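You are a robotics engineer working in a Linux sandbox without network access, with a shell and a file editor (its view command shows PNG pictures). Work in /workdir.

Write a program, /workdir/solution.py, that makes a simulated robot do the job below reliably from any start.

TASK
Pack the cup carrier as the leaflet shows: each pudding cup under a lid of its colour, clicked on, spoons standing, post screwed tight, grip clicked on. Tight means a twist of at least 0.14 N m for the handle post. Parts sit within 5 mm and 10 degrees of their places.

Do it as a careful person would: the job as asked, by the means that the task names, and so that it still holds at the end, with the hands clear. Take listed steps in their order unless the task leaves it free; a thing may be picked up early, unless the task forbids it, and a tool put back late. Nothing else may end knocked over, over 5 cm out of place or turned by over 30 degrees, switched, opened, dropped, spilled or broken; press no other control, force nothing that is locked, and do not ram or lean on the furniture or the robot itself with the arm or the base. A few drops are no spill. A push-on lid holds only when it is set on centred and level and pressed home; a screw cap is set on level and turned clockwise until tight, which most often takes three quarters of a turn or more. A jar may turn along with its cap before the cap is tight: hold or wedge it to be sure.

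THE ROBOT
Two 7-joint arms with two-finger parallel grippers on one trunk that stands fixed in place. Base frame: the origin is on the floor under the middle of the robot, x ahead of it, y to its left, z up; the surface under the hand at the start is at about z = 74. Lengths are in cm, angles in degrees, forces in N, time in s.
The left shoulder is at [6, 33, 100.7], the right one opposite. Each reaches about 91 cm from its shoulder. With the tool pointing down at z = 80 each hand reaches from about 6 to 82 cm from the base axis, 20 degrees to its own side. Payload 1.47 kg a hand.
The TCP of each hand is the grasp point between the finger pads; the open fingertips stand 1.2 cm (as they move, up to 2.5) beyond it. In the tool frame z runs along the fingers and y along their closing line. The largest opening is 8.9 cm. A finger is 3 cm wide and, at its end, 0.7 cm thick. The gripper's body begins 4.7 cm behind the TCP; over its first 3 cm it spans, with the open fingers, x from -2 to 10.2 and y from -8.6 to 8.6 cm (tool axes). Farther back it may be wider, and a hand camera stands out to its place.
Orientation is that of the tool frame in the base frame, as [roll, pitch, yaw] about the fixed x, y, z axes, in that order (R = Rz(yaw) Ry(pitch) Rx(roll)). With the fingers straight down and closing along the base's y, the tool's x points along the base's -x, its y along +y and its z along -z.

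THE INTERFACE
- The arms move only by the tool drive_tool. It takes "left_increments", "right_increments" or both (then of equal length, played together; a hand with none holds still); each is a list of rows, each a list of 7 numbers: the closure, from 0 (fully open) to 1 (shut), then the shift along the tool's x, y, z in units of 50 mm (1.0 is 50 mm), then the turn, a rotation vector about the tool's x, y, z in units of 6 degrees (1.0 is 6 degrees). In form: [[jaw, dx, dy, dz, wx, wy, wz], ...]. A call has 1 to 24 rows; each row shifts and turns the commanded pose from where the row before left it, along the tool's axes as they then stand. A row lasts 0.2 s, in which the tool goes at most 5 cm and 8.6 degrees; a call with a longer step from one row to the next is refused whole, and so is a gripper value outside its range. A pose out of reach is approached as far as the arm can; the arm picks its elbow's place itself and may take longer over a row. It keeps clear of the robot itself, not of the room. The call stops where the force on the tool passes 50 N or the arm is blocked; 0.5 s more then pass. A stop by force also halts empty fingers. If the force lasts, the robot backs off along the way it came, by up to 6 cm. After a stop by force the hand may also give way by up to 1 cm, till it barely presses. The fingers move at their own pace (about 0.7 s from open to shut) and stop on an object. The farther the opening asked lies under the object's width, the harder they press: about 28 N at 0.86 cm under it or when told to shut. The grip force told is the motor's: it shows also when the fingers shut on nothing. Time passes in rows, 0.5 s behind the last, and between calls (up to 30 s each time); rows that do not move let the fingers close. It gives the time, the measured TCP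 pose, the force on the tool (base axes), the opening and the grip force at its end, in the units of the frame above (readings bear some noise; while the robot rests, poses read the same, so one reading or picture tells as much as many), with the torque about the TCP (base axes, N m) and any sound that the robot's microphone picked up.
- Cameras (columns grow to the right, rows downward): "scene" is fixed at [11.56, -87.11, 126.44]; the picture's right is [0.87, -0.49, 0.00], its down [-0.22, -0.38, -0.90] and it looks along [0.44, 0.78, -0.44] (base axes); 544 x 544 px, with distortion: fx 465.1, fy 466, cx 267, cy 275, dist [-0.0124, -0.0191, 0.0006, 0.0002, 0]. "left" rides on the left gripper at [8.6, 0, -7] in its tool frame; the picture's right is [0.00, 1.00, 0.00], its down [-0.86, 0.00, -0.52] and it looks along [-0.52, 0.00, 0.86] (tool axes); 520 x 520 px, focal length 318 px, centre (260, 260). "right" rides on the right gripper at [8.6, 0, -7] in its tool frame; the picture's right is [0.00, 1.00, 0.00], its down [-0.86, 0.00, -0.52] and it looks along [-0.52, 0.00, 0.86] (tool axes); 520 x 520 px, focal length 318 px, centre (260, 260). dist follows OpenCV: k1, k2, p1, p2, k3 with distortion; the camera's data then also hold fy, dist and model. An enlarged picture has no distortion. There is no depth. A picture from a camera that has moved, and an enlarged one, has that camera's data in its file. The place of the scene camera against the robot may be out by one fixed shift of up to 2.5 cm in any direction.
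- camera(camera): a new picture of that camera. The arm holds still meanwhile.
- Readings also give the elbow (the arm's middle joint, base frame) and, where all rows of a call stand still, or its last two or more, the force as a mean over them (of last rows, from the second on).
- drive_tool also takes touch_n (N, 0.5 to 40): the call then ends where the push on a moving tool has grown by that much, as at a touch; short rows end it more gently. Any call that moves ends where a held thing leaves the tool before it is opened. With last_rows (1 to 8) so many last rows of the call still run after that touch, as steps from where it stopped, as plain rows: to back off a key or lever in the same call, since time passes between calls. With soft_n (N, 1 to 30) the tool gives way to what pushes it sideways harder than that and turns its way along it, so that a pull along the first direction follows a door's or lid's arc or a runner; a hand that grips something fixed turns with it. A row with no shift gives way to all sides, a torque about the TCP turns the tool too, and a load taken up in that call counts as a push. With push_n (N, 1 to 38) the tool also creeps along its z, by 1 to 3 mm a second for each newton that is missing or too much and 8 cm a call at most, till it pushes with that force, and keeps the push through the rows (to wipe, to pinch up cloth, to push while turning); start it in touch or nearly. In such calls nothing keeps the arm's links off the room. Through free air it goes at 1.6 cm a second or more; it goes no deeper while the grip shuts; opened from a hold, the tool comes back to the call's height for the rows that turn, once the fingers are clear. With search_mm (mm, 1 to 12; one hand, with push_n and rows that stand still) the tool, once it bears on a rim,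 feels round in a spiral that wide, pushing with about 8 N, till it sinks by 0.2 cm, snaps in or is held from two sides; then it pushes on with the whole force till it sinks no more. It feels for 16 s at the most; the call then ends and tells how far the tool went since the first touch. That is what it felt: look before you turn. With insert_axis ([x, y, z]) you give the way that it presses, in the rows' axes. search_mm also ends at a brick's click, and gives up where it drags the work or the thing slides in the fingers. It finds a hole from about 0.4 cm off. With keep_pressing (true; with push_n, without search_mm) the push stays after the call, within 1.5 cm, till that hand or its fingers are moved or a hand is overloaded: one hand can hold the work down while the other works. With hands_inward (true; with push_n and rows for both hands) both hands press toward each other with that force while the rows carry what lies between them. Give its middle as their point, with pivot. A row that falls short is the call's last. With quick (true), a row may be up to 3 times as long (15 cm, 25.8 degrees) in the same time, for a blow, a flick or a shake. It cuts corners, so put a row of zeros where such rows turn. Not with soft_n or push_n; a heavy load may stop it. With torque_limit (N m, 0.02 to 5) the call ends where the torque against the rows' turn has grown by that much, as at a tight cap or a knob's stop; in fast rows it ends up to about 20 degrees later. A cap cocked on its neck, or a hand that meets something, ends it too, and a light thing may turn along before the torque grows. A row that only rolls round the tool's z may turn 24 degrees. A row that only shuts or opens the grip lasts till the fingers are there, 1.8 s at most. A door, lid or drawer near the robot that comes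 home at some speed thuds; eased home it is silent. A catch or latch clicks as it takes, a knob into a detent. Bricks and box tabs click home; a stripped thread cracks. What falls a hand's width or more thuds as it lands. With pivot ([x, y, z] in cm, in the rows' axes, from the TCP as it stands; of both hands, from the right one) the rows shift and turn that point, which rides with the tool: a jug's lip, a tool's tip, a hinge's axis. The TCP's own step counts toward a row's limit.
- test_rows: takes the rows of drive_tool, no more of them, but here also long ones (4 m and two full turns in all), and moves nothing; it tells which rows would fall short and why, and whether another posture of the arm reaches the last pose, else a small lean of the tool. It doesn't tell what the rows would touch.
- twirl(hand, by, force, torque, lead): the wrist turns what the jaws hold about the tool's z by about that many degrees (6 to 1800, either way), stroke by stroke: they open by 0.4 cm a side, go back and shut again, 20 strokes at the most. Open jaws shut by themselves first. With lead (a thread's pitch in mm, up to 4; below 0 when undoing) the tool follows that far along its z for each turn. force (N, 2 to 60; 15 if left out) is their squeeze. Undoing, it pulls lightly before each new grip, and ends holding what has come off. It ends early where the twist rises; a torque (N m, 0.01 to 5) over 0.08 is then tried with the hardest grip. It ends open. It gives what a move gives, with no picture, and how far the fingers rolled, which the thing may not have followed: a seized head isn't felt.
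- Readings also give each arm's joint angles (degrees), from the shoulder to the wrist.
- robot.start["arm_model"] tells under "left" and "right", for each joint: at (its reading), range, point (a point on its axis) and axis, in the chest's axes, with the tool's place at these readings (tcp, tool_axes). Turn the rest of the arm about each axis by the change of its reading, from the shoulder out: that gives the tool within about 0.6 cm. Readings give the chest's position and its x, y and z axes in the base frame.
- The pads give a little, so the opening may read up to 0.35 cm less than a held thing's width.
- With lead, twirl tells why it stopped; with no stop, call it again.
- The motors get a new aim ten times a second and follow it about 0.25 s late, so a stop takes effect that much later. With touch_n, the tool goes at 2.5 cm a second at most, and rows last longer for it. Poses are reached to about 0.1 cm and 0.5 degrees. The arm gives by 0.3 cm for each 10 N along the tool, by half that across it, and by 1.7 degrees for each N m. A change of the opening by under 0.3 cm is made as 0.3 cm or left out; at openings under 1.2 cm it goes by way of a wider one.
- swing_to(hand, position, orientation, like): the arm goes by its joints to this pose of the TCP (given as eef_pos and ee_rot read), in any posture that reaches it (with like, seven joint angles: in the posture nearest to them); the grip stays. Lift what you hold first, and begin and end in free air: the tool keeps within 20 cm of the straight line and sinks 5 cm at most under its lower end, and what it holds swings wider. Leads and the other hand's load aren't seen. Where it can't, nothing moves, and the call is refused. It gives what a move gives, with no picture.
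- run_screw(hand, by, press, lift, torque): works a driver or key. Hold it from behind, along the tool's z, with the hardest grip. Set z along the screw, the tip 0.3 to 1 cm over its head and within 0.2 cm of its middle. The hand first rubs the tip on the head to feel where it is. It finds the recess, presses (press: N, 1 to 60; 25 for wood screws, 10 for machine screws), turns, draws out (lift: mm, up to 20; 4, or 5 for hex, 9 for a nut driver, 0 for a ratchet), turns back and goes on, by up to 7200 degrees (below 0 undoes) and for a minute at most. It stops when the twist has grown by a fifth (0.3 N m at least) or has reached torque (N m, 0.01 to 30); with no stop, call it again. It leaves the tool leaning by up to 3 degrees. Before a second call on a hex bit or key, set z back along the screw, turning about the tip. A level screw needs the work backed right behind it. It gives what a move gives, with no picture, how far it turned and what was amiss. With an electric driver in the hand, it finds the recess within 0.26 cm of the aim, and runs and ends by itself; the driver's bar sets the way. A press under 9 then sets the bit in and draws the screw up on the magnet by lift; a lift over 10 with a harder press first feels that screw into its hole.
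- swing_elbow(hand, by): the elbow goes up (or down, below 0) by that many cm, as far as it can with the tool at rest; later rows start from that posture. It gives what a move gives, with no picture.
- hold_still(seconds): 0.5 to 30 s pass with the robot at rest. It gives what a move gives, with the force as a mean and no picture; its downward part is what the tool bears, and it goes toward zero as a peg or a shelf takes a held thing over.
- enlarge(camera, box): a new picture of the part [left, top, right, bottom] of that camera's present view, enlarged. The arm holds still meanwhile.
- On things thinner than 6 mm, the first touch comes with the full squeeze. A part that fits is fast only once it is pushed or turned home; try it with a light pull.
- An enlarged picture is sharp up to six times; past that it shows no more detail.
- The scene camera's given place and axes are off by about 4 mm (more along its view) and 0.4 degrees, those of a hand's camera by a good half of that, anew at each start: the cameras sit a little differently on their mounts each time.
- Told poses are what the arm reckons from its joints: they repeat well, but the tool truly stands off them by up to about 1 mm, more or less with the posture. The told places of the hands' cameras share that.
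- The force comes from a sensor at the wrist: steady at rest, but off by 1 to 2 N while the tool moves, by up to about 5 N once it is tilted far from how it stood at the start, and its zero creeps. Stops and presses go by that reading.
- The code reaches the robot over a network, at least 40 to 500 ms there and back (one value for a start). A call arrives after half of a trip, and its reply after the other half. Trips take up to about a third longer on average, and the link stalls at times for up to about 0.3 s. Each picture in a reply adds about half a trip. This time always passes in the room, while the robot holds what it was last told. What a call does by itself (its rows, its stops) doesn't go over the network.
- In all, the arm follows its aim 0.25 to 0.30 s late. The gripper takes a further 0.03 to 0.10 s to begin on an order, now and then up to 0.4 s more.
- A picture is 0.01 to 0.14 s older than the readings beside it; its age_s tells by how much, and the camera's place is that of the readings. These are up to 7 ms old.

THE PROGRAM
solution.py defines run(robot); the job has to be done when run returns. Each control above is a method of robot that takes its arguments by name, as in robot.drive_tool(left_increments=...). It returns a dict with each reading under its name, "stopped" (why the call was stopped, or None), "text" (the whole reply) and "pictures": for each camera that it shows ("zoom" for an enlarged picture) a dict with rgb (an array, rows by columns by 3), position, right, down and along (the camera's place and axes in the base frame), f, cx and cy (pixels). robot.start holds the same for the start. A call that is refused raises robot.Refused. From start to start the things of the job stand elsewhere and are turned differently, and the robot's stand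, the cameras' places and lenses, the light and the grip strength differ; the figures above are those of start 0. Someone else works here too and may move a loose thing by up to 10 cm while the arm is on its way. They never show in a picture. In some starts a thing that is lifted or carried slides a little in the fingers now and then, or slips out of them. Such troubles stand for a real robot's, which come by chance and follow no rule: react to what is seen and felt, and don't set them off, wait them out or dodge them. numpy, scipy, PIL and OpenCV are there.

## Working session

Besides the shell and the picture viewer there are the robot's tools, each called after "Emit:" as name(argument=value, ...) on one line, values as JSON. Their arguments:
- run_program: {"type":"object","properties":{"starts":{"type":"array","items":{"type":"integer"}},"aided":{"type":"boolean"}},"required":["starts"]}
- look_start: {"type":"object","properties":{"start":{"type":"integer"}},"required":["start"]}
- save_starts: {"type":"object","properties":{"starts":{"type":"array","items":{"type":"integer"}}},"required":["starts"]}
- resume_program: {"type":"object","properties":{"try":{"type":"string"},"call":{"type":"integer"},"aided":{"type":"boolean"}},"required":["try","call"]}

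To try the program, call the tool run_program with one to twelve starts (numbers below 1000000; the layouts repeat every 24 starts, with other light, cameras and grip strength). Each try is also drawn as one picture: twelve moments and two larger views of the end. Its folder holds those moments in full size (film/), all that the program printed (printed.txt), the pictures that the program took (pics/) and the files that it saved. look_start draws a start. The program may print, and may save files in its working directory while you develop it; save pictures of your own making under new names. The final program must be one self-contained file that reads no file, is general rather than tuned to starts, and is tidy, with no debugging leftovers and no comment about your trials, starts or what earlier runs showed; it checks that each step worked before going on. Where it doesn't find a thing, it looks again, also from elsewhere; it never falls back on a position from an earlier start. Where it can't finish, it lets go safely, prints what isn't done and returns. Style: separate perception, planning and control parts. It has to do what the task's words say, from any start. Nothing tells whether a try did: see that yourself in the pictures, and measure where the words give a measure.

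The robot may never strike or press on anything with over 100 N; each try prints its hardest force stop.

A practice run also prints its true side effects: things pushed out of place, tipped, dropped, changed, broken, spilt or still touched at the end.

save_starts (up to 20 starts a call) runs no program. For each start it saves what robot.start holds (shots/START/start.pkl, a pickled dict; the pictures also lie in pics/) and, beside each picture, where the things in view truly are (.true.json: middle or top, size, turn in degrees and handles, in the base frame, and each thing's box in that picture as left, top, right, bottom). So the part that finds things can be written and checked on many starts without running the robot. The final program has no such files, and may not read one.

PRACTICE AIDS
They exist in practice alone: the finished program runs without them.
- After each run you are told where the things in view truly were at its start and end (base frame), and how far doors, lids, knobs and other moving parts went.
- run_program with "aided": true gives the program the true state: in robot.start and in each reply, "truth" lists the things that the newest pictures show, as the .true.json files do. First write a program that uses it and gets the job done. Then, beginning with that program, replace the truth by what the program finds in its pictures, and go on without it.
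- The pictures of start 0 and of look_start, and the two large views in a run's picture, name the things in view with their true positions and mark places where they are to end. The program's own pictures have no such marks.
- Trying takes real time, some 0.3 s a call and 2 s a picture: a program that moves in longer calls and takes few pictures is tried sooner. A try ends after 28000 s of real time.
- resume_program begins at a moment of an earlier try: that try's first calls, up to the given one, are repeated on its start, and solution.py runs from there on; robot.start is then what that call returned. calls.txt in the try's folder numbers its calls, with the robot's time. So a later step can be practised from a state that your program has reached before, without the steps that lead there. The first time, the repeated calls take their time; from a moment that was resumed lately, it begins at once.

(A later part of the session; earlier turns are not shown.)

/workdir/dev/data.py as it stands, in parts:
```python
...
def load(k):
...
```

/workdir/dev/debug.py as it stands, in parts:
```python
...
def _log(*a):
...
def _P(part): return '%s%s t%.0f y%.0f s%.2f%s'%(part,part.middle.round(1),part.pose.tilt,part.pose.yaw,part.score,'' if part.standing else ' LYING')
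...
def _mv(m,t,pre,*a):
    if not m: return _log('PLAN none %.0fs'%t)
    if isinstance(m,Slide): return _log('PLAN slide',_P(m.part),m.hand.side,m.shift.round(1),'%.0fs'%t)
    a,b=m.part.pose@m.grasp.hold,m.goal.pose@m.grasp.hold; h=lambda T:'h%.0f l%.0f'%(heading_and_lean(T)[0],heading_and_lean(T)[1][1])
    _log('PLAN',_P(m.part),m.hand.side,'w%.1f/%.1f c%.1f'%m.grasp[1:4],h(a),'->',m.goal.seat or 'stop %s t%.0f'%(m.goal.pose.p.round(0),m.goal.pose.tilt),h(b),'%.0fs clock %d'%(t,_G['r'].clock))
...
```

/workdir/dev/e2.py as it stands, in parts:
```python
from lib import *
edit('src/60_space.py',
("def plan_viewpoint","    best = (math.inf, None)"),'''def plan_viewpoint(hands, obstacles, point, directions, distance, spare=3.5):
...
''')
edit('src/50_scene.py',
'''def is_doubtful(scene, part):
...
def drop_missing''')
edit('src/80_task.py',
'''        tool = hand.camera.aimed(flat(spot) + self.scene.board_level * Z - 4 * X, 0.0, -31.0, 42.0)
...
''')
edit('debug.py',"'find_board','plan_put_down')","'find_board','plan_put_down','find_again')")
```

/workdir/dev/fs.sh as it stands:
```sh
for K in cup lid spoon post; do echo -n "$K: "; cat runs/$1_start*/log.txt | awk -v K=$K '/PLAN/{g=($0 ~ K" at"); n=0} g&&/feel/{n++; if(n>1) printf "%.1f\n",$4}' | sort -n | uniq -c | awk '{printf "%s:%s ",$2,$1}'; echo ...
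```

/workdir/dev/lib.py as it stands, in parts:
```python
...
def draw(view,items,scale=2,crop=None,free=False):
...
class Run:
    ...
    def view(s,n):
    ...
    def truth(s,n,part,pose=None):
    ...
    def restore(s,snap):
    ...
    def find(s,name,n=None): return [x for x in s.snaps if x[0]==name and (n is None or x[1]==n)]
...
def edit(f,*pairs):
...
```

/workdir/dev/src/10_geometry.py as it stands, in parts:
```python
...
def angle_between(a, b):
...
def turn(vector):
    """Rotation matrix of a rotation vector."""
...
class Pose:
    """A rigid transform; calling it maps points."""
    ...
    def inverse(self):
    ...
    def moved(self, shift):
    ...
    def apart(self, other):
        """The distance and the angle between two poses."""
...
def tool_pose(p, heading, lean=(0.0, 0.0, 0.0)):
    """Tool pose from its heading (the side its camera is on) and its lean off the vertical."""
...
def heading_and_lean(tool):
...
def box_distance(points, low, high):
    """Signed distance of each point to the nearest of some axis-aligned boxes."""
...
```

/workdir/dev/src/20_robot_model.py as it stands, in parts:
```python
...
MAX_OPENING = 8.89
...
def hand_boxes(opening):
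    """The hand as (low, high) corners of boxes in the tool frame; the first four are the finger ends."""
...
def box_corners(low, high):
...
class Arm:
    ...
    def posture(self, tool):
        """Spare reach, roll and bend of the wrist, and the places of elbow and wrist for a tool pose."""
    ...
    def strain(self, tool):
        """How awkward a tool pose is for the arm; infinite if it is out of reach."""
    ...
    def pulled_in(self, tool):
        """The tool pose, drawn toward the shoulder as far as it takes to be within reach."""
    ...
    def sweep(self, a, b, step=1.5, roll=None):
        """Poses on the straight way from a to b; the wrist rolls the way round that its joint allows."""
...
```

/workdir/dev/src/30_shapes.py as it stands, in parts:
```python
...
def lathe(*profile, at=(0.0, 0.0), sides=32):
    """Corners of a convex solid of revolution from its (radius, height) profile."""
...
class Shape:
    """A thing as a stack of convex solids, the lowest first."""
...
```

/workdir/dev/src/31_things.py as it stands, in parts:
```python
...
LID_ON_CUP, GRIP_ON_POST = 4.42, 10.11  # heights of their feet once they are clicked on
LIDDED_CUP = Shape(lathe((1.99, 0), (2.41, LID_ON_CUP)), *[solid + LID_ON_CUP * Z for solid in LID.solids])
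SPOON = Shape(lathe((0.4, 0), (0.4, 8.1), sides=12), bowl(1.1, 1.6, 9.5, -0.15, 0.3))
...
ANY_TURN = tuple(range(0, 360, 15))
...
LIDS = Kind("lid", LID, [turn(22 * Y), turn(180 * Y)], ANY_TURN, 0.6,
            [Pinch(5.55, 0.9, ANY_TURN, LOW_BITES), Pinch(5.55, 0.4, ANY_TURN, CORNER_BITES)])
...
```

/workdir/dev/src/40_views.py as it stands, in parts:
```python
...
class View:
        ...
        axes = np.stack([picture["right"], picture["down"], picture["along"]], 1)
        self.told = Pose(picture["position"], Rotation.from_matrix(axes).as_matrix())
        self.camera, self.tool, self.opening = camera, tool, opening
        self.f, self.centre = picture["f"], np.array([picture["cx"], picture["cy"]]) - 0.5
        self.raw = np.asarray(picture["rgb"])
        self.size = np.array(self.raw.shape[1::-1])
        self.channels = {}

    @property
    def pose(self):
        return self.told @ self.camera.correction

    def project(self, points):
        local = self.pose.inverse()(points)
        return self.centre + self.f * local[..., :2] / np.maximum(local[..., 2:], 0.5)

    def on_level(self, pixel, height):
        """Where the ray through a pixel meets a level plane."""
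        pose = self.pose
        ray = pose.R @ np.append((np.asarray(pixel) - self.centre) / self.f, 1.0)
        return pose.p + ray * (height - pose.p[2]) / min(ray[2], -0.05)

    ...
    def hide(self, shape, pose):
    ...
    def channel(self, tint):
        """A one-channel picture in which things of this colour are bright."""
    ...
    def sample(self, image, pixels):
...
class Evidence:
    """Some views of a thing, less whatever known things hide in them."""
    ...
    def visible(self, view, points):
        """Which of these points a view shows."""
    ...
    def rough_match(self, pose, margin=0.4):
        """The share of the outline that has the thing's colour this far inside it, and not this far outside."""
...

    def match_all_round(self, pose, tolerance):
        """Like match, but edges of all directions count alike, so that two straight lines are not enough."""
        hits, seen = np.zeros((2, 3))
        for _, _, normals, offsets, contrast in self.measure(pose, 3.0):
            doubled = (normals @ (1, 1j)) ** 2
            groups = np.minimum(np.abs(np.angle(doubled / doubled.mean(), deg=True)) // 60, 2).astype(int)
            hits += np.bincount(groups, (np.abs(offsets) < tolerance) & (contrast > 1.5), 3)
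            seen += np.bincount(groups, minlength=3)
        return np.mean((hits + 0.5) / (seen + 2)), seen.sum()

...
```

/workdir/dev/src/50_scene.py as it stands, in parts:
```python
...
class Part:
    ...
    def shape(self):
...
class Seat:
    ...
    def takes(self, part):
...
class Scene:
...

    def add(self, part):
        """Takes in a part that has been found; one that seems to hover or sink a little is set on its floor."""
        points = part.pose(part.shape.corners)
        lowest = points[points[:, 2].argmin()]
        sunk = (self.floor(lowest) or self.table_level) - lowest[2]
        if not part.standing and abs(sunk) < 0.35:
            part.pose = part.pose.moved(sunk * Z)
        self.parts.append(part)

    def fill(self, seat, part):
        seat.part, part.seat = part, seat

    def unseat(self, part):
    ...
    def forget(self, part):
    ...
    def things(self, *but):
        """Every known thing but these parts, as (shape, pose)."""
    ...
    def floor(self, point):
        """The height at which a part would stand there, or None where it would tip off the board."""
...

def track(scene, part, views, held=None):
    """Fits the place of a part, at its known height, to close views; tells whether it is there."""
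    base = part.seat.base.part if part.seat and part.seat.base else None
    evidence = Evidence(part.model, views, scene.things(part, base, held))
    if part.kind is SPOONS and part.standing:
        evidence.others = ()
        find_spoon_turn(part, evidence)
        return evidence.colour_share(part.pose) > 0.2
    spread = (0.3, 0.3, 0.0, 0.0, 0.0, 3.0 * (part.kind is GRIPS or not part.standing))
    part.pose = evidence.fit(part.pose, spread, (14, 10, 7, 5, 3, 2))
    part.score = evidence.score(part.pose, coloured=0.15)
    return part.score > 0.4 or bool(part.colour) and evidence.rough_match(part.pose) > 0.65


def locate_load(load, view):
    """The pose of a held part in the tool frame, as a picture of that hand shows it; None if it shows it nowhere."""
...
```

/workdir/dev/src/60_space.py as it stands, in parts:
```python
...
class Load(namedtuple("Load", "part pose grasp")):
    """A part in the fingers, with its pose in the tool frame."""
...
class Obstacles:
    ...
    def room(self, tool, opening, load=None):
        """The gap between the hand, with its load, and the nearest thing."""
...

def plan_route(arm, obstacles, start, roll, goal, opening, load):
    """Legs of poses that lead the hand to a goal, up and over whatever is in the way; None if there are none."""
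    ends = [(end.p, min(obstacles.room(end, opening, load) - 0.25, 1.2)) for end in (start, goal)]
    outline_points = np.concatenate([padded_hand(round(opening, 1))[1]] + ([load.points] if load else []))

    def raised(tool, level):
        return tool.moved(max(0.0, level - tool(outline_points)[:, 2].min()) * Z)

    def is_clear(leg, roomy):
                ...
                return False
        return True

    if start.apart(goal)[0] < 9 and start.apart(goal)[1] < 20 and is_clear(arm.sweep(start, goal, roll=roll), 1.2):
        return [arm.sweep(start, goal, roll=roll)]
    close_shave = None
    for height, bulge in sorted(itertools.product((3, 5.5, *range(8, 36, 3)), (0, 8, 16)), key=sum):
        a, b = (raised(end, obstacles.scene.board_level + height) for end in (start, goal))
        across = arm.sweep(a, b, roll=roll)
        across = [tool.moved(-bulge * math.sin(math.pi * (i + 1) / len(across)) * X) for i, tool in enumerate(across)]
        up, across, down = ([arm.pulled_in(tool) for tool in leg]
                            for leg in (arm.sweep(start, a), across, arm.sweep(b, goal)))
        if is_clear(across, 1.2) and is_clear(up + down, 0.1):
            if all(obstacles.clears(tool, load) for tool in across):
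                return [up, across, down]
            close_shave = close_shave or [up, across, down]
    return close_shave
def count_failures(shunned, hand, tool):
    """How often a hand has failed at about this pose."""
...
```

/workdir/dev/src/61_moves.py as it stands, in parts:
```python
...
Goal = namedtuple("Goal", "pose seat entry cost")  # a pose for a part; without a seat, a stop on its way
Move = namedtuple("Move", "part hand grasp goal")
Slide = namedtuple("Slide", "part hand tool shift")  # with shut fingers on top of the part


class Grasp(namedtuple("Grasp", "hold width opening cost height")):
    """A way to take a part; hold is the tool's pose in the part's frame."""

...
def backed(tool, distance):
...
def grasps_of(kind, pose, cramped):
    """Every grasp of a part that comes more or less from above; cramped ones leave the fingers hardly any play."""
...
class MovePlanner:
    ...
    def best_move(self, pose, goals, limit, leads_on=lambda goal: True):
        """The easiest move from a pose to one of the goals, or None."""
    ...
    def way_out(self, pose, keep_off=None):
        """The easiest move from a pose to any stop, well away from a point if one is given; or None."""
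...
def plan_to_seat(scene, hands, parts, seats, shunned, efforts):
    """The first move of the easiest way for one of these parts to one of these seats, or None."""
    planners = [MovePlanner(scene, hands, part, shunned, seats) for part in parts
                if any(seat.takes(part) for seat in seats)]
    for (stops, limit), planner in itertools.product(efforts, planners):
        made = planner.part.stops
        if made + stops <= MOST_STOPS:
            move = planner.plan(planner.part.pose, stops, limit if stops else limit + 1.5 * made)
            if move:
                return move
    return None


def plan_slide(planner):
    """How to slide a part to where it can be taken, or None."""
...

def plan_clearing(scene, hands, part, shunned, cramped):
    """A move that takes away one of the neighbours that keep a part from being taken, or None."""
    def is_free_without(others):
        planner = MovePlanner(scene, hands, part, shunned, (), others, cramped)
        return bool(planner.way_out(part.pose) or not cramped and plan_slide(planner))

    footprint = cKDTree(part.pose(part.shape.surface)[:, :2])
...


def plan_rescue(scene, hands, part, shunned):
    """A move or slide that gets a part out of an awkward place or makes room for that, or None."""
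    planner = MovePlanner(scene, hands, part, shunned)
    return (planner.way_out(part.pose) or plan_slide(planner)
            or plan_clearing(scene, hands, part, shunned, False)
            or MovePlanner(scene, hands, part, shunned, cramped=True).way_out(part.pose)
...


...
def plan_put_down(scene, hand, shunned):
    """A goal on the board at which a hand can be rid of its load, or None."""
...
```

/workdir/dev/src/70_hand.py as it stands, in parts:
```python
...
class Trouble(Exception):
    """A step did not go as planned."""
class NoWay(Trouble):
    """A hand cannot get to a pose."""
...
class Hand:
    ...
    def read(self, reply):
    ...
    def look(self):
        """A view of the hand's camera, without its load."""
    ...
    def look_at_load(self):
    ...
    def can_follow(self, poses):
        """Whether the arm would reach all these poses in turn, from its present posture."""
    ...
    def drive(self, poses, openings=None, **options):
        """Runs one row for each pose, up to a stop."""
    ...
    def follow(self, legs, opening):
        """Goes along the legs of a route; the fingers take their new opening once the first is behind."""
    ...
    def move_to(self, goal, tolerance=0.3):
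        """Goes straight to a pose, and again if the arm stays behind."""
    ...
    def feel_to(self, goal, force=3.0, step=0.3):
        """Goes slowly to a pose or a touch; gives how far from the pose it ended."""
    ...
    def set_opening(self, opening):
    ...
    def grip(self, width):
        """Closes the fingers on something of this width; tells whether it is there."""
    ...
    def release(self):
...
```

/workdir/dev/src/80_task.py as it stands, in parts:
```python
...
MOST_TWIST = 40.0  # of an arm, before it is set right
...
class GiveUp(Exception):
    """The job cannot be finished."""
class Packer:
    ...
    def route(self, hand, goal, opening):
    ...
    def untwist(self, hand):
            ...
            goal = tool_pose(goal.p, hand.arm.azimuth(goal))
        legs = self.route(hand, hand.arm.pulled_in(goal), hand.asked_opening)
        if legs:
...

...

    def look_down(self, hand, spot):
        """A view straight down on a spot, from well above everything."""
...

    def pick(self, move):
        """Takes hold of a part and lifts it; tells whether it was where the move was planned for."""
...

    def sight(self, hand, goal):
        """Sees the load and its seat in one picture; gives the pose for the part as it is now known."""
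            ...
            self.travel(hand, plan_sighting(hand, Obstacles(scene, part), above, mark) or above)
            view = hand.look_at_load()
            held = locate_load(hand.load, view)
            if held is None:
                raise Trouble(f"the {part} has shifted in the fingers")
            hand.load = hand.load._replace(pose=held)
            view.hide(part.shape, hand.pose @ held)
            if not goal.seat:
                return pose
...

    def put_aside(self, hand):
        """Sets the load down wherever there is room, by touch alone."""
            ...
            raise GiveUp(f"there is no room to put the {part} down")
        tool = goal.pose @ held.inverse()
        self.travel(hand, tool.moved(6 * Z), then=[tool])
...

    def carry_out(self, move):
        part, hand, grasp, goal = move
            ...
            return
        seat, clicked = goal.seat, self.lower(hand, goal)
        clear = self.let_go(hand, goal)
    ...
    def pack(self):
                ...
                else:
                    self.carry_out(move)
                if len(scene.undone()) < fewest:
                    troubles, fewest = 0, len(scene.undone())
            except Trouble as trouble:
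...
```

```bash
cd /workdir/dev; cat > /tmp/c2.py <<'P'
from lib import *
FLIP=Pose((0,0,1.08),turn(180*Y))
def ring_contrast(view, others, pose, radius, height):
    rings = pose(lathe(*[(r, height) for r in radius + np.linspace(-0.2, 0.2, 9)], sides=48)).reshape(9, 48, 3)
    shown = Evidence(None,[view],others).visible(view, rings[4])
    if shown.sum()<10: return np.nan
    light = np.log(view.sample(view.channel("white"), view.project(rings[:, shown])) + 5)
    return np.minimum(np.abs(light[2:] - light[:-2]).max(0), 0.25).mean()
rows=[]
for d in sorted(glob.glob('/workdir/runs/02[35]_*')):
    R=Run(d.split('/')[-1]); k=0
    for sn in R.find('track'):
        if sn[3][1][0]!='part': continue
        st=sn[2]['parts'][sn[3][1][1]]
        if st[0]!='lid' or st[4] is not None: continue
        k+=1
        if k>14: break
        try: sc,part,views=R.restore(sn)[:3]
        except Exception as e: continue
        t=R.truth(views[0].n,part)
        if not t: continue
        ok=track(sc,part,views)
        a=part.pose if part.pose.tilt<90 else part.pose@FLIP; b=a@FLIP; o=sc.things(part); v=views[0]
        x,y=ring_contrast(v,o,a,2.02,1.58),ring_contrast(v,o,b,2.55,0)
        rows.append((t['tilt']>90,d[-2:],sn[1],part.colour,ok,part.standing,round(part.pose.tilt),round(t['tilt']),np.array([part.score,np.linalg.norm(v.pose.p-a.p),x,y,y-x])))
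up=[r for r in rows if not r[0]]; print(len(up))
for r in sorted(up,key=lambda r:-r[-1][-1])[:10]: print(*r)
print()
for r in sorted([r for r in rows if r[0]],key=lambda r:r[-1][-1]): print(*r)
P
python3 - < /tmp/c2.py
```

```text
94
False 48 596 brown True False 34 31 [ 0.47 15.08  0.21  0.25  0.03]
False 44 484 brown True False 33 30 [ 0.58 14.73  0.2   0.23  0.03]
False 29 384 brown True True 0 0 [ 0.99 15.06  0.16  0.19  0.03]
False 45 363 brown True True 0 0 [ 0.92 14.58  0.19  0.21  0.02]
False 69 300 brown True True 0 0 [ 0.87 14.68  0.17  0.19  0.02]
False 48 306 brown True True 0 0 [ 0.82 14.98  0.18  0.19  0.01]
False 69 280 pink True True 0 0 [ 1.   14.56  0.11  0.12  0.01]
False 25 466 brown True True 0 0 [ 0.97 14.48  0.19  0.2   0.01]
False 56 422 yellow True True 0 0 [ 0.97 14.58  0.2   0.21  0.01]
False 46 327 brown True False 16 13 [ 0.72 14.91  0.2   0.21  0.01]

True 70 607 yellow True False 12 180 [ 0.42 14.49  0.16  0.21  0.05]
True 48 636 yellow True False 4 180 [ 0.83 15.1   0.17  0.23  0.06]
True 56 933 brown True False 3 180 [ 0.63 14.33  0.17  0.24  0.07]
True 48 926 yellow True False 1 180 [ 1.   15.16  0.16  0.23  0.07]
True 56 1042 brown True False 3 180 [ 0.97 14.73  0.15  0.23  0.07]
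True 56 1364 brown True False 3 180 [ 0.92 14.79  0.16  0.24  0.08]
True 57 1197 brown True False 1 180 [ 0.98 15.11  0.16  0.24  0.08]
True 56 610 brown True False 2 180 [ 0.62 14.53  0.17  0.25  0.08]
True 57 751 brown True False 1 180 [ 0.98 15.1   0.16  0.24  0.08]
True 56 1248 brown True False 2 180 [ 0.65 14.86  0.15  0.24  0.08]
True 48 809 yellow True False 1 180 [ 1.   15.15  0.16  0.25  0.08]
True 56 833 brown True False 3 180 [ 0.65 14.96  0.15  0.24  0.08]
True 56 468 brown True False 4 180 [ 0.9  14.55  0.16  0.25  0.09]
True 57 1085 brown True False 1 180 [ 0.88 15.15  0.16  0.25  0.09]
True 56 1160 brown True False 2 180 [ 0.69 14.93  0.15  0.24  0.09]
True 48 410 yellow True False 2 180 [ 0.91 14.85  0.16  0.25  0.09]
True 57 682 brown True False 2 180 [ 0.95 15.16  0.15  0.25  0.09]
True 57 608 brown True False 4 180 [ 0.56 15.11  0.15  0.24  0.09]
True 48 694 yellow True False 12 168 [ 0.99 14.98  0.15  0.25  0.1 ]
True 57 851 brown True False 1 180 [ 0.91 15.19  0.15  0.24  0.1 ]
True 48 1154 yellow True False 1 180 [ 0.98 15.    0.14  0.24  0.1 ]
True 56 723 brown True False 2 180 [ 0.83 14.83  0.15  0.25  0.1 ]
True 48 1041 yellow True False 1 180 [ 1.   14.97  0.15  0.25  0.1 ]
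True 57 973 brown True False 1 180 [ 0.88 15.42  0.15  0.25  0.1 ]
True 70 666 yellow True False 4 180 [ 0.99 16.94  0.12  0.25  0.12]
```

```bash
cd /workdir/dev; python3 - <<'P'
from lib import *
FLIP=Pose((0,0,1.08),turn(180*Y))
ims=[]
for d,n in [('025_start48',596),('023_start29',384),('025_start69',280),('025_start56',422),('025_start70',607),('025_start48',636),('025_start56',933),('025_start70',666)]:
    R=Run(d); sn=R.find('track',n)[0]; sc,part,views=R.restore(sn)[:3]; track(sc,part,views)
    ims.append(cv2.resize(draw(views[0],[],1,crop=(part.middle,85)),None,fx=1.6,fy=1.6))
cv2.imwrite('/tmp/m.png',np.vstack([np.hstack(ims[:4]),np.hstack(ims[4:])]))
P
```

```text
(no output)
```

View /tmp/m.png

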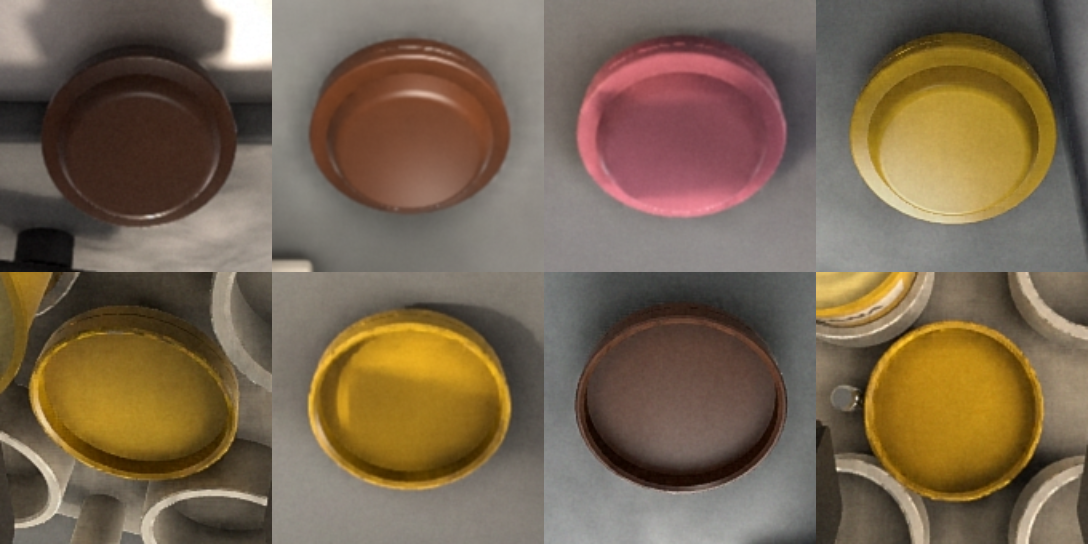

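```bash
cd /workdir/dev; cat > /tmp/c3.py <<'P'
from lib import *
FLIP=Pose((0,0,1.08),turn(180*Y))
data=[]
for d in sorted(glob.glob('/workdir/runs/02[135]_*')):
    R=Run(d.split('/')[-1]); k=0
    for sn in R.find('track'):
        if sn[3][1][0]!='part': continue
        st=sn[2]['parts'][sn[3][1][1]]
        if st[0]!='lid' or st[4] is not None: continue
        k+=1
        if k>14: break
        try: sc,part,views=R.restore(sn)[:3]
        except Exception as e: continue
        t=R.truth(views[0].n,part)
        if not t: continue
        ok=track(sc,part,views)
        if not ok: continue
        a=part.pose if part.pose.tilt<90 else part.pose@FLIP; b=a@FLIP; o=sc.things(part); v=views[0]
        rad=np.arange(1.6,2.81,0.05); out={}
        for key,pose,h in (('top',a,1.58),('base',a,1.08)):
            rings=pose(lathe(*[(r,h) for r in rad],sides=48)).reshape(len(rad),48,3)
            shown=Evidence(None,[v],o).visible(v,rings[-5])
            out[key]=np.log(v.sample(v.channel('white'),v.project(rings[:,shown]))+5)
        data.append((t['tilt']>90,d[-10:],sn[1],part.colour,out))
pickle.dump(data,open('/tmp/rings.pkl','wb')); print(len(data),sum(d[0] for d in data))
P
python3 - < /tmp/c3.py; python3 - <<'P'
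import pickle,numpy as np,itertools
D=pickle.load(open('/tmp/rings.pkl','rb')); rad=np.arange(1.6,2.81,0.05); ix=lambda r:int(round((r-1.6)/0.05))
def c(L,a,b,cap): L=L[ix(a):ix(b)+1]; return np.minimum(np.abs(L[2:]-L[:-2]).max(0),cap).mean()
res=[]
for (a,b),(k,e,f),cap,mode in itertools.product([(2.4,2.65),(2.45,2.65),(2.45,2.7),(2.4,2.6),(2.5,2.7),(2.4,2.7)],[('top',1.85,2.15),('top',1.9,2.1),('top',1.8,2.2),('base',2.15,2.4),('base',2.1,2.35),('base',2.0,2.3),('base',1.9,2.3)],(0.1,0.2,0.3,1),('diff','ratio')):
    s=np.array([(c(d[4]['base'],a,b,cap),c(d[4][k],e,f,cap)) for d in D]); s=s[:,0]-s[:,1] if mode=='diff' else np.log(s[:,0]/s[:,1]); inv=np.array([d[0] for d in D])
    res.append(((s[inv].min()-s[~inv].max())/(s[inv].std()+s[~inv].std()),(s[inv].mean()-s[~inv].mean())/(s[inv].std()+s[~inv].std()),a,b,k,e,f,cap,mode,s[~inv].max().round(3),s[inv].min().round(3)))
for r in sorted(res,reverse=True)[:10]: print('%.2f %.2f'%r[:2],*r[2:])
P
```

```text
Traceback (most recent call last):
  File "<stdin>", line 5, in <module>
  File "/workdir/dev/lib.py", line 32, in __init__
    s.dir=sorted(glob.glob('/workdir/runs/'+name))[-1]; s.name=s.dir.split('/')[-1]; s.calls=_load(s.dir+'/calls.pkl'); s.start=s.calls[0]; s.snaps=_load(s.dir+'/snaps.pkl')
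                                                                                                                                ~~~~~~~^^^
IndexError: list index out of range
Traceback (most recent call last):
  File "<stdin>", line 2, in <module>
FileNotFoundError: [Errno 2] No such file or directory: '/tmp/rings.pkl'
```

```bash
cd /workdir/dev; sed -i 's/02\[135\]_/02[35]_/' /tmp/c3.py; python3 - < /tmp/c3.py; python3 - <<'P'
import pickle,numpy as np,itertools
D=pickle.load(open('/tmp/rings.pkl','rb')); rad=np.arange(1.6,2.81,0.05); ix=lambda r:int(round((r-1.6)/0.05))
def c(L,a,b,cap): L=L[ix(a):ix(b)+1]; return np.minimum(np.abs(L[2:]-L[:-2]).max(0),cap).mean()
res=[]
for (a,b),(k,e,f),cap,mode in itertools.product([(2.4,2.65),(2.45,2.65),(2.45,2.7),(2.4,2.6),(2.5,2.7),(2.4,2.7)],[('top',1.85,2.15),('top',1.9,2.1),('top',1.8,2.2),('base',2.15,2.4),('base',2.1,2.35),('base',2.0,2.3),('base',1.9,2.3)],(0.1,0.2,0.3,1),('diff','ratio')):
    s=np.array([(c(d[4]['base'],a,b,cap),c(d[4][k],e,f,cap)) for d in D]); s=s[:,0]-s[:,1] if mode=='diff' else np.log(s[:,0]/s[:,1]); inv=np.array([d[0] for d in D])
    res.append(((s[inv].min()-s[~inv].max())/(s[inv].std()+s[~inv].std()),(s[inv].mean()-s[~inv].mean())/(s[inv].std()+s[~inv].std()),a,b,k,e,f,cap,mode,s[~inv].max().round(3),s[inv].min().round(3)))
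for r in sorted(res,reverse=True)[:10]: print('%.2f %.2f'%r[:2],*r[2:])
P
```

```text
119 25
1.10 3.19 2.45 2.65 top 1.85 2.15 0.2 diff -0.019 0.027
1.09 2.91 2.45 2.65 top 1.85 2.15 0.3 diff -0.021 0.049
1.00 2.98 2.45 2.65 top 1.9 2.1 0.3 diff -0.003 0.063
0.99 2.88 2.45 2.65 top 1.8 2.2 0.3 diff -0.042 0.023
0.99 3.24 2.45 2.65 top 1.9 2.1 0.2 diff -0.005 0.037
0.94 3.20 2.45 2.65 top 1.8 2.2 0.2 diff -0.027 0.012
0.92 2.96 2.4 2.6 top 1.8 2.2 0.2 diff -0.027 0.011
0.81 2.84 2.4 2.65 top 1.8 2.2 0.3 diff -0.018 0.033
0.80 3.08 2.4 2.65 top 1.8 2.2 0.2 diff -0.014 0.018
0.79 2.95 2.4 2.6 top 1.85 2.15 0.2 diff -0.017 0.015
```

```bash
cd /workdir/dev; grep -n -B12 -A14 -m1 "cannot follow" ../runs/025_start62/log.txt | cut -c1-200 | head -5; tail -42 ../runs/025_start62/log.txt | cut -c1-190; cat j.py; grep -c "untwist" ../runs/02[35]*/log.txt | tr '\n' ' ' | sed 's/..\/runs\///g; s/\/log.txt//g'
```

```text
282- 991   feel short -0.03 lateral [-0.05  0.04] F [-0.3  0.2  0.1]
283- 996   load shift [-0.18  0.01  0.39] rot [-0.   0.   0.1] s0.97 n71 
284- 996   carrier LOST
285- 999   track post[ 56.1 -13.1  82.2] t0 y-0 s0.79 moved [-0.1  -0.08 -0.  ]  
286-1003   feel short 3.12 lateral [0.02 0.01] F [-0.6  0.9  0.7]
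 924   finish True off [ 0.1  -0.   -0.04]
 924 PLAN grip[ 61.  -50.1  77.1] t0 y36 s0.61 LYING right w2.5/4.2 c0.0 h-54 l0 -> grip at (0, 0) h-90 l0 0s clock 1362
 927   track grip[ 60.9 -50.1  77.1] t0 y36 s0.58 LYING moved [-0.05  0.06 -0.  ]  
 929   feel short -0.00 lateral [0.02 0.01] F [-0.3 -0.3  0. ]
 933 DROP grip [ 59.9 -41.4  92.7]
 934     ! heard: thud
 935 PRINT Looking again: the grip was dropped on purpose.
 937   untwist right -> 0
 975   carrier [ 56.09 -13.16  75.44] y0.0 s0.61 n1346
 975   forget grip[ 60.9 -50.1  77.1] t0 y36 s0.58 LYING
 977   untwist left -> 3
 986   forget grip[ 60.6 -41.1  77.1] t0 y36 s0.75
 986 SURVEY [0, 0, 6, 1, 1] seated 13 14s grip[ 60.6 -41.1  77.1] t0 y36 s0.61
 986 PLAN grip[ 60.6 -41.1  77.1] t0 y36 s0.61 right w2.5/4.2 c0.0 h-54 l0 -> grip at (0, 0) h-90 l0 0s clock 1446
 989   track grip[ 60.6 -41.1  77.1] t0 y36 s0.60 moved [-0.04  0.   -0.  ]  
 991   feel short -0.03 lateral [-0.05  0.04] F [-0.3  0.2  0.1]
 996   load shift [-0.18  0.01  0.39] rot [-0.   0.   0.1] s0.97 n71 
 996   carrier LOST
 999   track post[ 56.1 -13.1  82.2] t0 y-0 s0.79 moved [-0.1  -0.08 -0.  ]  
1003   feel short 3.12 lateral [0.02 0.01] F [-0.6  0.9  0.7]
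1004     ! stopped in row 2 (right hand): it sank and bears again, or is held from two sides; the commanded pose is now the measured one
1007   track grip[ 56.1 -12.9  87.9] t0 y0 s0.86 moved [-0.03  0.02 -0.  ]  
1010   feel short 1.05 lateral [0.05 0.02] F [-0.9  0.   0.7]
1011     ! heard: snap
1012   press_home True
1012   finish True off [ 0.04  0.22 -0.18]
1018     ! right hand out of reach, approached as far as the arm can: row 10 (row 10: joint 6 at its end (1 is at the shoulder); short by 1.5 cm and 7.0 degrees)
1019   cannot follow right twist 200
1020     ! right hand out of reach, approached as far as the arm can: row 3 (row 3: joint 6 at its end (1 is at the shoulder); short by 0.2 cm and 6.0 degrees)
1021   cannot follow right twist 201
1022     ! right hand out of reach, approached as far as the arm can: row 3 (row 3: joint 6 at its end (1 is at the shoulder); short by 0.2 cm and 6.0 degrees)
1023   cannot follow right twist 200
1024     ! right hand out of reach, approached as far as the arm can: row 3 (row 3: joint 5, 6 at its end (1 is at the shoulder); short by 0.2 cm and 6.0 degrees)
1025   cannot follow right twist 200
1026   carrier LOST
1027     ! right hand out of reach, approached as far as the arm can: row 3 (row 3: joint 5, 6 at its end (1 is at the shoulder); short by 0.2 cm and 6.0 degrees)
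1028   cannot follow right twist 200
1029 PRINT The carrier is packed.
1030     ! right hand out of reach, approached as far as the arm can: row 3 (row 3: joint 5, 6 at its end (1 is at the shoulder); short by 0.2 cm and 6.0 degrees)
1031   cannot follow right twist 201
1031 PRINT While withdrawing: there is no way there for the right hand.
1031 END clock 1515.5 real 2285 cpu 89
from lib import *
R=Run(sys.argv[1]); a,b=map(int,sys.argv[2:4]); np.set_printoptions(precision=0)
for n,c in enumerate(R.calls):
    if n and a<=n<=b and c[0]!='camera':
        if c[0] in('test_rows','camera'): continue
        side=c[1].get('hand') or [k for k in c[1] if 'incr' in k][0].split('_')[0]; h=R.hands[side]; h.read(c[2]); P=h.arm.posture(h.pose); hd,l=heading_and_lean(h.pose)
        print(n,side[0],h.pose.p,'h%.0f l%.0f'%(hd,l[1]),'q',np.array(c[2][side+'_joint angles']),'elb',np.array(c[2][side+'_elbow'])-P.elbow,'az%.0f roll%.0f/%.0f'%(h.arm.azimuth(h.pose),P.roll,h.roll))
023_start24:9 023_start25:11 023_start28:11 023_start29:5 023_start30:23 023_start32:4 023_start33:6 023_start42:7 023_start44:11 023_start45:6 023_start46:6 023_start47:25 025_start48:15 025_start50:34 025_start56:14 025_start57:22 025_start62:17 025_start66:17 025_start69:10 025_start70:17 
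```

```bash
cd /workdir/dev; python3 - 025_start62 1012 1022 < j.py; python3 - <<'P'
from lib import *
# how often do driven rows pass a small wrist bend, and how twisted does the arm end?
out=[]
for d in sorted(glob.glob('/workdir/runs/02[35]_*')):
    R=Run(d.split('/')[-1]); last={s:R.start for s in('left','right')}
    for n,c in enumerate(R.calls):
        if not n or c[0] in('camera','test_rows'): continue
        side=c[1].get('hand') or [k for k in c[1] if 'incr' in k][0].split('_')[0]; h=R.hands[side]
        if c[0]=='drive_tool':
            h.read(last[side]); t0=h.twist; T=h.pose; b=[]; l0=np.linalg.norm(heading_and_lean(T)[1])
            for r in np.float64(c[1][side+'_increments']): T=T@Pose(r[1:4]*5,turn(r[4:]*6)); b.append(h.arm.posture(T).bend)
            h.read(c[2]); out.append((h.twist-t0,d[-2:],n,round(min(np.abs(b))),round(b[0]),round(b[-1]),round(t0),round(h.twist)))
        last[side]=c[2]
print(len(out),sum(o[3]<20 for o in out),sum(o[3]<10 for o in out))
for o in sorted(out,reverse=True)[:22]: print(*o[1:])
P
```

```text
1012 r [ 56. -13.  95.] h15 l1 q [  4.  16.  20. 101.  -6.  64.  11.] elb [ 1. -2. -0.] az22 roll-7/-11
1014 r [ 61. -30.  93.] h105 l-45 q [ -28.   33.   20.   87.   30.   83. -124.] elb [-1. -3. -0.] az-13 roll129/124
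1017 r [ 54. -13.  93.] h18 l-45 q [-63. -17.  96. 136. 103.   2. -81.] elb [-3.  8. -2.] az25 roll12/81
1018 r [48.  1. 93.] h-53 l-45 q [-119.  -70.  157.   30.  158.  -93.  -76.] elb [  6.  11. -19.] az57 roll-125/76
1020 r [48.  1. 93.] h-54 l-45 q [-120.  -72.  158.   26.  158.  -96.  -76.] elb [  7.  10. -20.] az57 roll-125/76
1022 r [48.  0. 93.] h-54 l-45 q [-120.  -71.  157.   28.  158.  -95.  -75.] elb [  7.  10. -19.] az57 roll-125/75
11015 56 9
29 264 27 42 -49 7 160
28 698 23 48 -41 10 157
30 529 23 55 -54 6 140
47 255 35 -57 75 57 178
62 43 48 76 58 4 114
66 874 12 77 -12 9 115
62 1018 22 -22 87 96 200
46 43 48 76 63 13 115
28 721 12 93 -12 19 97
62 1017 15 88 -15 20 96
66 994 50 50 79 54 124
47 248 6 6 -58 11 79
44 83 8 -32 64 66 134
30 98 13 64 60 1 65
50 1248 44 77 44 12 71
47 340 12 -12 84 21 77
30 108 15 64 67 6 61
47 411 14 -14 80 22 77
47 216 44 76 44 13 68
66 90 15 57 65 9 64
44 81 9 57 -32 12 66
33 242 11 30 73 5 57
```

```bash
cd /workdir/dev; cp -r src /tmp/src_before8; python3 - <<'P'
from lib import edit
edit('src/31_things.py',
'''LIDDED_CUP = Shape(''','''LID_TURNED_OVER = Pose((0.0, 0.0, 1.08), turn(180 * Y))  # with its skirt in the same place
LIDDED_CUP = Shape(''')
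edit('src/40_views.py',
'''    def match_all_round(''','''    def ring_contrast(self, pose, inner, outer, height):
        """How clearly the views show a circle round a pose's axis, somewhere between two radii."""
        profile = [(radius, height) for radius in np.arange(inner, outer + 0.01, 0.05)]
        rings, steps = pose(lathe(*profile, sides=48)).reshape(-1, 48, 3), [[0.0]]
        for view in self.views:
            light = np.log(view.sample(view.channel("white"), view.project(rings)) + 5)
            steps.append(np.abs(light[2:] - light[:-2]).max(0)[self.visible(view, rings[-1])])
        return np.minimum(np.concatenate(steps), 0.3).mean()

    def match_all_round(''')
edit('src/50_scene.py',
'''    @property
    def model(self):''','''    @property
    def is_upside_down(self):
        return self.pose.tilt > 120

    @property
    def model(self):''',
('    def add(self, part):','    def fill('),'''    def settle(self, part, most):
        """Sets a part on its floor if it seems to hover or sink by no more than so much."""
        points = part.pose(part.shape.corners)
        lowest = points[points[:, 2].argmin()]
        sunk = (self.floor(lowest) or self.table_level) - lowest[2]
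        if not part.standing and abs(sunk) < most:
            part.pose = part.pose.moved(sunk * Z)

    def add(self, part):
        self.settle(part, 0.35)
        self.parts.append(part)

''',
'''def track(scene,''','''def find_lid_face(scene, lid, evidence):
    """Turns a lid over if a close view shows its thin rim where its dome should be, or the other way round."""
    slant = angle_between(lid.pose.axis, evidence.views[0].pose.p - lid.middle)
    domed = lid.pose if slant < 90 else lid.pose @ LID_TURNED_OVER
    hollow = evidence.ring_contrast(domed, 2.45, 2.65, 1.08) > evidence.ring_contrast(domed, 1.85, 2.15, 1.58) + 0.015
    if abs(slant - 90) > 35 and hollow != (slant > 90):
        lid.pose, lid.standing = lid.pose @ LID_TURNED_OVER, False
        scene.settle(lid, 0.8)


def track(scene,''',
'''    return part.score > 0.4 or bool(part.colour) and evidence.rough_match(part.pose) > 0.65
''','''    there = part.score > 0.4 or bool(part.colour) and evidence.rough_match(part.pose) > 0.65
    if there and part.kind is LIDS and not part.seat:
        find_lid_face(scene, part, evidence)
    return there
''')
edit('src/60_space.py',
'''def plan_route(''','''def crossing(arm, a, b, roll):
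    """Poses from a to b; the hand hangs straight down on the way if the wrist would else pass near to straight."""
    poses = arm.sweep(a, b, roll=roll)
    if min(arm.posture(tool).bend for tool in poses) > 20:
        return poses
    c, d = (tool_pose(end.p, heading_and_lean(end)[0]) for end in (a, b))
    return arm.sweep(a, c, roll=roll) + arm.sweep(c, d, roll=roll) + arm.sweep(d, b)


def plan_route(''',
'across = arm.sweep(a, b, roll=roll)','across = crossing(arm, a, b, roll)')
edit('src/61_moves.py',
'''# with shut fingers on top of the part
''','''# with shut fingers on top of the part
Handover = namedtuple("Handover", "part giver giving taker taking meeting")  # which turns the part over

HANDS_APART = 18.0  # from where a hand comes straight at the other
''',
'''                if any(seat.takes(part) for seat in seats)]
    for (stops''','''                if any(seat.takes(part) for seat in seats) and not part.is_upside_down]
    for (stops''',
'''def plan_clearing(''','''def plan_handover(planner):
    """How one hand can take a part that lies upside down and pass it to the other, top first; or None."""
    part, options = planner.part, []
    pick = part.is_upside_down and planner.best_move(part.pose, [Goal(part.pose.moved(8 * Z), None, 0.0, 0.0)], 25.0)
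    if not pick:
        return None
    _, giver, giving, _ = pick
    taker = next(hand for hand in planner.hands if hand is not giver)
    in_the_way = giving.hold(Shape(*box_corners(*hand_boxes(giving.width))).surface)
    takings = (grasp for grasp in sorted(grasps_of(part.kind, Pose(), False), key=lambda grasp: grasp.cost)
               if angle_between(grasp.hold.axis, -Z) < 1 and abs(grasp.hold.R[:, 1] @ giving.hold.R[:, 1]) < 0.14
               and box_distance(grasp.hold.inverse()(in_the_way), *hand_boxes(grasp.opening)).min() > 0.3)
    for taking, x, rise, spin in itertools.product(itertools.islice(takings, 2), (42, 48), (22, 28), ANY_TURN):
        meeting = Pose((x, 0.0, planner.scene.board_level + rise), turn(-90 * taker.arm.sign * X) @ turn(spin * Z))
        stations = [(hand, backed(meeting @ grasp.hold, distance))
                    for hand, grasp in ((giver, giving), (taker, taking)) for distance in (0.0, HANDS_APART)]
        cost = sum(hand.arm.strain(tool) + 2.5 * count_failures(planner.shunned, hand, tool) for hand, tool in stations)
        if cost < math.inf and all(planner.obstacles.room(tool, MAX_OPENING) > 1.5 for _, tool in stations):
            sagging = 1 - abs((meeting @ giving.hold).R[2, 1])
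            options.append((cost + 0.5 * sagging, Handover(part, giver, giving, taker, taking, meeting)))
    return min(options, key=lambda option: option[0])[1] if options else None


def plan_clearing(''',
'''    """A move or slide that gets''','''    """A move, slide or handover that gets''',
'''(planner.way_out(part.pose) or plan_slide(planner)
            or plan_clearing(scene, hands, part, shunned, False)''','''(plan_handover(planner) or planner.way_out(part.pose) or plan_slide(planner)
            or plan_clearing(scene, hands, part, shunned, False)''')
edit('src/80_task.py',
("        legs = self.route(hand, hand.arm.pulled_in(goal), hand.asked_opening)","    def look_down("),'''        eased = [Pose((goal.p[0], y, goal.p[2]), turn(18 * axis) @ hand.pose.R) for axis in (X, -X, Y, -Y)]
        for goal in [goal] + eased:
            legs = self.route(hand, hand.arm.pulled_in(goal), hand.asked_opening)
            if legs:
                with suppress(NoWay):
                    hand.follow(legs, hand.asked_opening)
            if hand.pose.p[2] > height - 2 and hand.pose.p[0] < self.scene.board.p[0] + 4:
                return hand.untwist()

    def steer(self, hand, goal, opening=None, then=()):
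        """Takes a hand to a pose from which it can go on to some others."""
        opening = hand.asked_opening if hand.load or opening is None else opening
        twisted = hand.twist > MOST_TWIST and not hand.load and hand.pose.apart(goal)[0] > 9
        for untwist in (True,) if twisted else (False, True):
            if untwist:
                self.untwist(hand)
            legs = self.route(hand, goal, opening)
            if legs and hand.can_follow(sum(legs, []) + list(then)):
                return hand.follow(legs, opening)
        self.shunned.append((hand, then[0] if then else goal))
        raise NoWay(f"there is no way there for the {hand.side} hand")

    def park(self, hand):
        self.steer(hand, tool_pose((38.0, 45.0 * hand.arm.sign, self.scene.table_level + 30), 0.0))

    def travel(self, hand, goal, opening=None, then=()):
        """Steers a hand to a pose after the other hand has made way."""
        if hand is not self.hands[0]:
            self.park(self.hands[0])
            self.hands.reverse()
        self.steer(hand, goal, opening, then)

''',
('    def pick(self, move):','    def sight('),'''    def take(self, hand, part, grasp):
        """Feels the open fingers round a part and closes them; tells whether they hold it, or else backs off."""
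        tool, standoff = part.pose @ grasp.hold, grasp.standoff(part.shape)
        hand.move_to(backed(tool, standoff - 0.6), 0.1)
        reached = hand.feel_to(tool, 4.0, 0.5) < 0.4
        if reached and hand.stopped:
            hand.drive([backed(hand.pose, 0.15)])
        if reached and hand.grip(grasp.width):
            hand.load = Load(part, grasp.hold.inverse().moved(hand.pose.inverse()(tool.p) * (1, 0, 1)), grasp)
            return True
        self.shunned.append((hand, tool))
        hand.set_opening(grasp.opening)
        hand.move_to(backed(tool, standoff))
        return False

    def pick(self, hand, part, grasp):
        """Takes hold of a part and lifts it; tells whether it was where the grasp was planned for."""
        planned, lift = part.pose, (part.kind.entry + 1.5) * Z
        tool = planned @ grasp.hold
        self.travel(hand, backed(tool, grasp.standoff(part.shape)), grasp.opening, [tool, tool.moved(lift)])
        if not track(self.scene, part, [hand.look()]):
            self.scene.forget(part)
            raise Trouble(f"the {part} is not where it was")
        if np.greater(part.pose.apart(planned), (0.7, 8.0)).any():
            return False
        if not self.take(hand, part, grasp):
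            self.scene.forget(part)
            raise Trouble(f"the fingers did not get round the {part}")
        self.scene.unseat(part)
        hand.move_to(hand.pose.moved(lift), 0.5)
        return True

    def inspect_load(self, hand):
        """Sees how the load sits in the fingers; gives the view without it."""
        view = hand.look_at_load()
        held = locate_load(hand.load, view)
        if held is None:
            raise Trouble(f"the {hand.load.part} has shifted in the fingers")
        hand.load = hand.load._replace(pose=held)
        view.hide(hand.load.part.shape, hand.pose @ held)
        return view

''',
('            view = hand.look_at_load()\n            held = locate_load(hand.load, view)\n            if held is None:\n                raise Trouble(f"the {part} has','            if not goal.seat:'),'''            view = self.inspect_load(hand)
''',
('    def put_aside(','        tool = goal.pose @ held'),'''    def room_for_load(self, hand):
        goal = plan_put_down(self.scene, hand, self.shunned)
        if goal is None:
            raise GiveUp(f"there is no room to put the {hand.load.part} down")
        return goal

    def put_aside(self, hand):
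        """Sets the load down wherever there is room, by touch alone."""
        (part, held, _), goal = hand.load, self.room_for_load(hand)
''',
('    def carry_out(','        seat, clicked'),'''    def hand_over(self, part, giver, giving, taker, taking, meeting):
        """Passes a part that lies upside down to the other hand, which sets it down the right way up."""
        if not self.pick(giver, part, giving):
            return
        self.travel(giver, meeting @ giver.load.pose.inverse())
        self.inspect_load(giver)
        part.pose = giver.pose @ giver.load.pose
        tool = part.pose @ taking.hold
        try:
            self.steer(taker, backed(tool, HANDS_APART), taking.opening, [tool])
            if not self.take(taker, part, taking):
                raise Trouble(f"the {part} could not be passed to the other hand")
            self.hands.reverse()
            giver.release()
        finally:
            idle = self.hands[1]
            idle.move_to(backed(idle.pose, max(0.0, HANDS_APART - idle.pose.apart(tool)[0])))
            self.park(idle)
        self.set_down(taker, self.room_for_load(taker))

    def set_down(self, hand, goal):
        """Puts the load at its goal, makes it fast if that is a seat, and sees that it stays."""
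        part, _, grasp = hand.load
''',
'''                else:
                    self.carry_out(move)
''','''                elif isinstance(move, Handover):
                    self.hand_over(*move)
                elif self.pick(move.hand, move.part, move.grasp):
                    self.set_down(move.hand, move.goal)
''')
edit('debug.py',
"    if isinstance(m,Slide):","    if isinstance(m,Handover): return _log('PLAN handover',_P(m.part),m.giver.side,'c%.1f/%.1f'%(m.giving.cost,m.taking.cost),m.meeting.p.round(0),'%.0fs'%t)\n    if isinstance(m,Slide):")
P
python3 - < chk.py | grep -v "unused local"; cat tp.py
```

```text
undefined []
unused ['run']
long [] lines 2543
"""offline planner test on the true layouts"""
from lib import *
import json
def layout(k):
    T={}
    for f in glob.glob(f'/workdir/shots/{k}/pics/*.true.json'):
        for t in json.load(open(f))['things']: T[(t['name'],tuple(np.round(t['centre'],0)))]=t
    T=list(T.values()); sp=np.array([t['centre'] for t in T if 'spoon' in t['name']])
    C=np.array([sp[0,0]-9,sp[:,1].min()-15.5,75.6]); sc=Scene(upright(C)); sc.board_low[:2]=-17.4,-39.9; sc.board_high[:2]=15.35,39.9
    sc.leaflet=Pose(C+(20,-3,-1.1),turn(29.5*Y)); sc.seats=seats_for('brown yellow pink yellow pink brown'.split())
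    for t in T:
        col,*_,n=t['name'].split(); K=dict(cup=CUPS,lid=LIDS,spoon=SPOONS)[n]; c=np.array(t['centre']); R=turn((t['yaw']+90)*Z)
        if t['tilt']>3:
            l=c-C; out=max([(l[0]-15.35,X),(-17.4-l[0],-X),(l[1]-39.9,Y),(-39.9-l[1],-Y)],key=lambda p:p[0])[1]
            R=turn(cross(Z,out)*t['tilt'])@R
        p=Part(K,col,Pose(c-R@K.shape.middle,R),t['tilt']<=3)
        if p.standing: p.pose.p[2]=75.6
        else: p.pose.p[2]+=74-K.shape.lowest(p.pose)
        sc.parts.append(p)
    sc.parts.append(Part(POSTS,None,upright(C+(9,-20,0)),True))
    g=Part(GRIPS,None,Pose(C+(19,-33,-.35),turn(15*Z)@turn(90*Y)),False) if k in(4,10,13) else Part(GRIPS,None,upright(C+(0,-31.5,0),30),True)
    if not any(contact(g,p) for p in sc.parts): sc.parts.append(g)
    sc.rack=[upright(s.pose.p) for s in sc.loose(SPOONS)]; sc.holders=sc.rack+[upright(C+(9,-20,0))]
    return sc
def play(sc,P,until=lambda:False,verbose=False):
    out=[]; n=0
    while sc.undone() and not until() and n<45:
        K=sc.undone()[0].kind
        if not sc.strays() and not any(s.takes(p) for p in sc.loose() for s in sc.undone() if s.kind is K):
            s=sc.undone()[0]; p=Part(K,s.colour or ('teal' if K is SPOONS else None),sc.seat_pose(s),True); sc.parts.append(p); sc.fill(s,p)
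            if K is LIDS: sc.join(p)
            continue
        t=time.time(); m=plan_move(sc,P.hands,[]); t=time.time()-t; n+=1
        if not m: out.append('FAIL %s %.0fs'%([(str(p),p.middle.round().tolist(),round(p.pose.tilt)) for p in (sc.strays() or sc.loose(sc.undone()[0].kind))],t)); break
        if isinstance(m,Slide): out.append('slide %s l%d %.0fs'%(m.shift.round(),heading_and_lean(m.tool)[1][1],t)); m.part.pose=m.part.pose.moved(m.shift); m.part.is_hemmed_in=False; continue
        m.part.is_hemmed_in=False
        K=m.part.kind; a,b=m.part.pose@m.grasp.hold,m.goal.pose@m.grasp.hold; la,lb=(heading_and_lean(x)[1][1] for x in (a,b))
        ob=Obstacles(sc,m.part); ld=Load(m.part,m.grasp.hold.inverse(),m.grasp)
        r=plan_route(m.hand.arm,ob,a.moved((K.entry+1.5)*Z),None,b.moved((m.goal.entry+1.5)*Z),m.grasp.width,ld)
        r2=plan_route(m.hand.arm,Obstacles(sc),tool_pose((38,45*m.hand.arm.sign,104),0),None,backed(a,m.grasp.standoff(K.shape)),m.grasp.opening,None)
        if verbose or not m.goal.seat or max(abs(la),abs(lb))>25 or t>8 or not r or not r2: out.append('%s%s%s %d/%d%s%s%s%s'%(m.hand.side[0].upper(),K.name,'' if m.goal.seat else '>stop%d'%m.goal.pose.tilt,la,lb,'!' if m.grasp.opening-max(1.5,m.grasp.width)<.6 else '',' %.0fs'%t if t>8 else '','' if r else ' NOROUTE','' if r2 else ' NOAPPROACH'))
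        if m.hand is not P.hands[0]: P.hands.reverse()
        sc.unseat(m.part); m.part.pose=comes_to_rest(sc,K,m.goal.pose); m.part.standing=m.part.pose.tilt<1; m.part.stops+=not m.goal.seat
        if m.goal.seat and not (K is SPOONS and m.grasp.height<7):
            sc.fill(m.goal.seat,m.part)
            if K is LIDS: sc.join(m.part)
    return n,out
if __name__=='__main__':
  for k in map(int,sys.argv[1:]):
    sc=layout(k); P=Packer(FakeRobot(k)); T0=time.time(); n,out=play(sc,P)
    print(k,'%d moves %.0fs'%(n,time.time()-T0),', '.join(out),flush=True)
```

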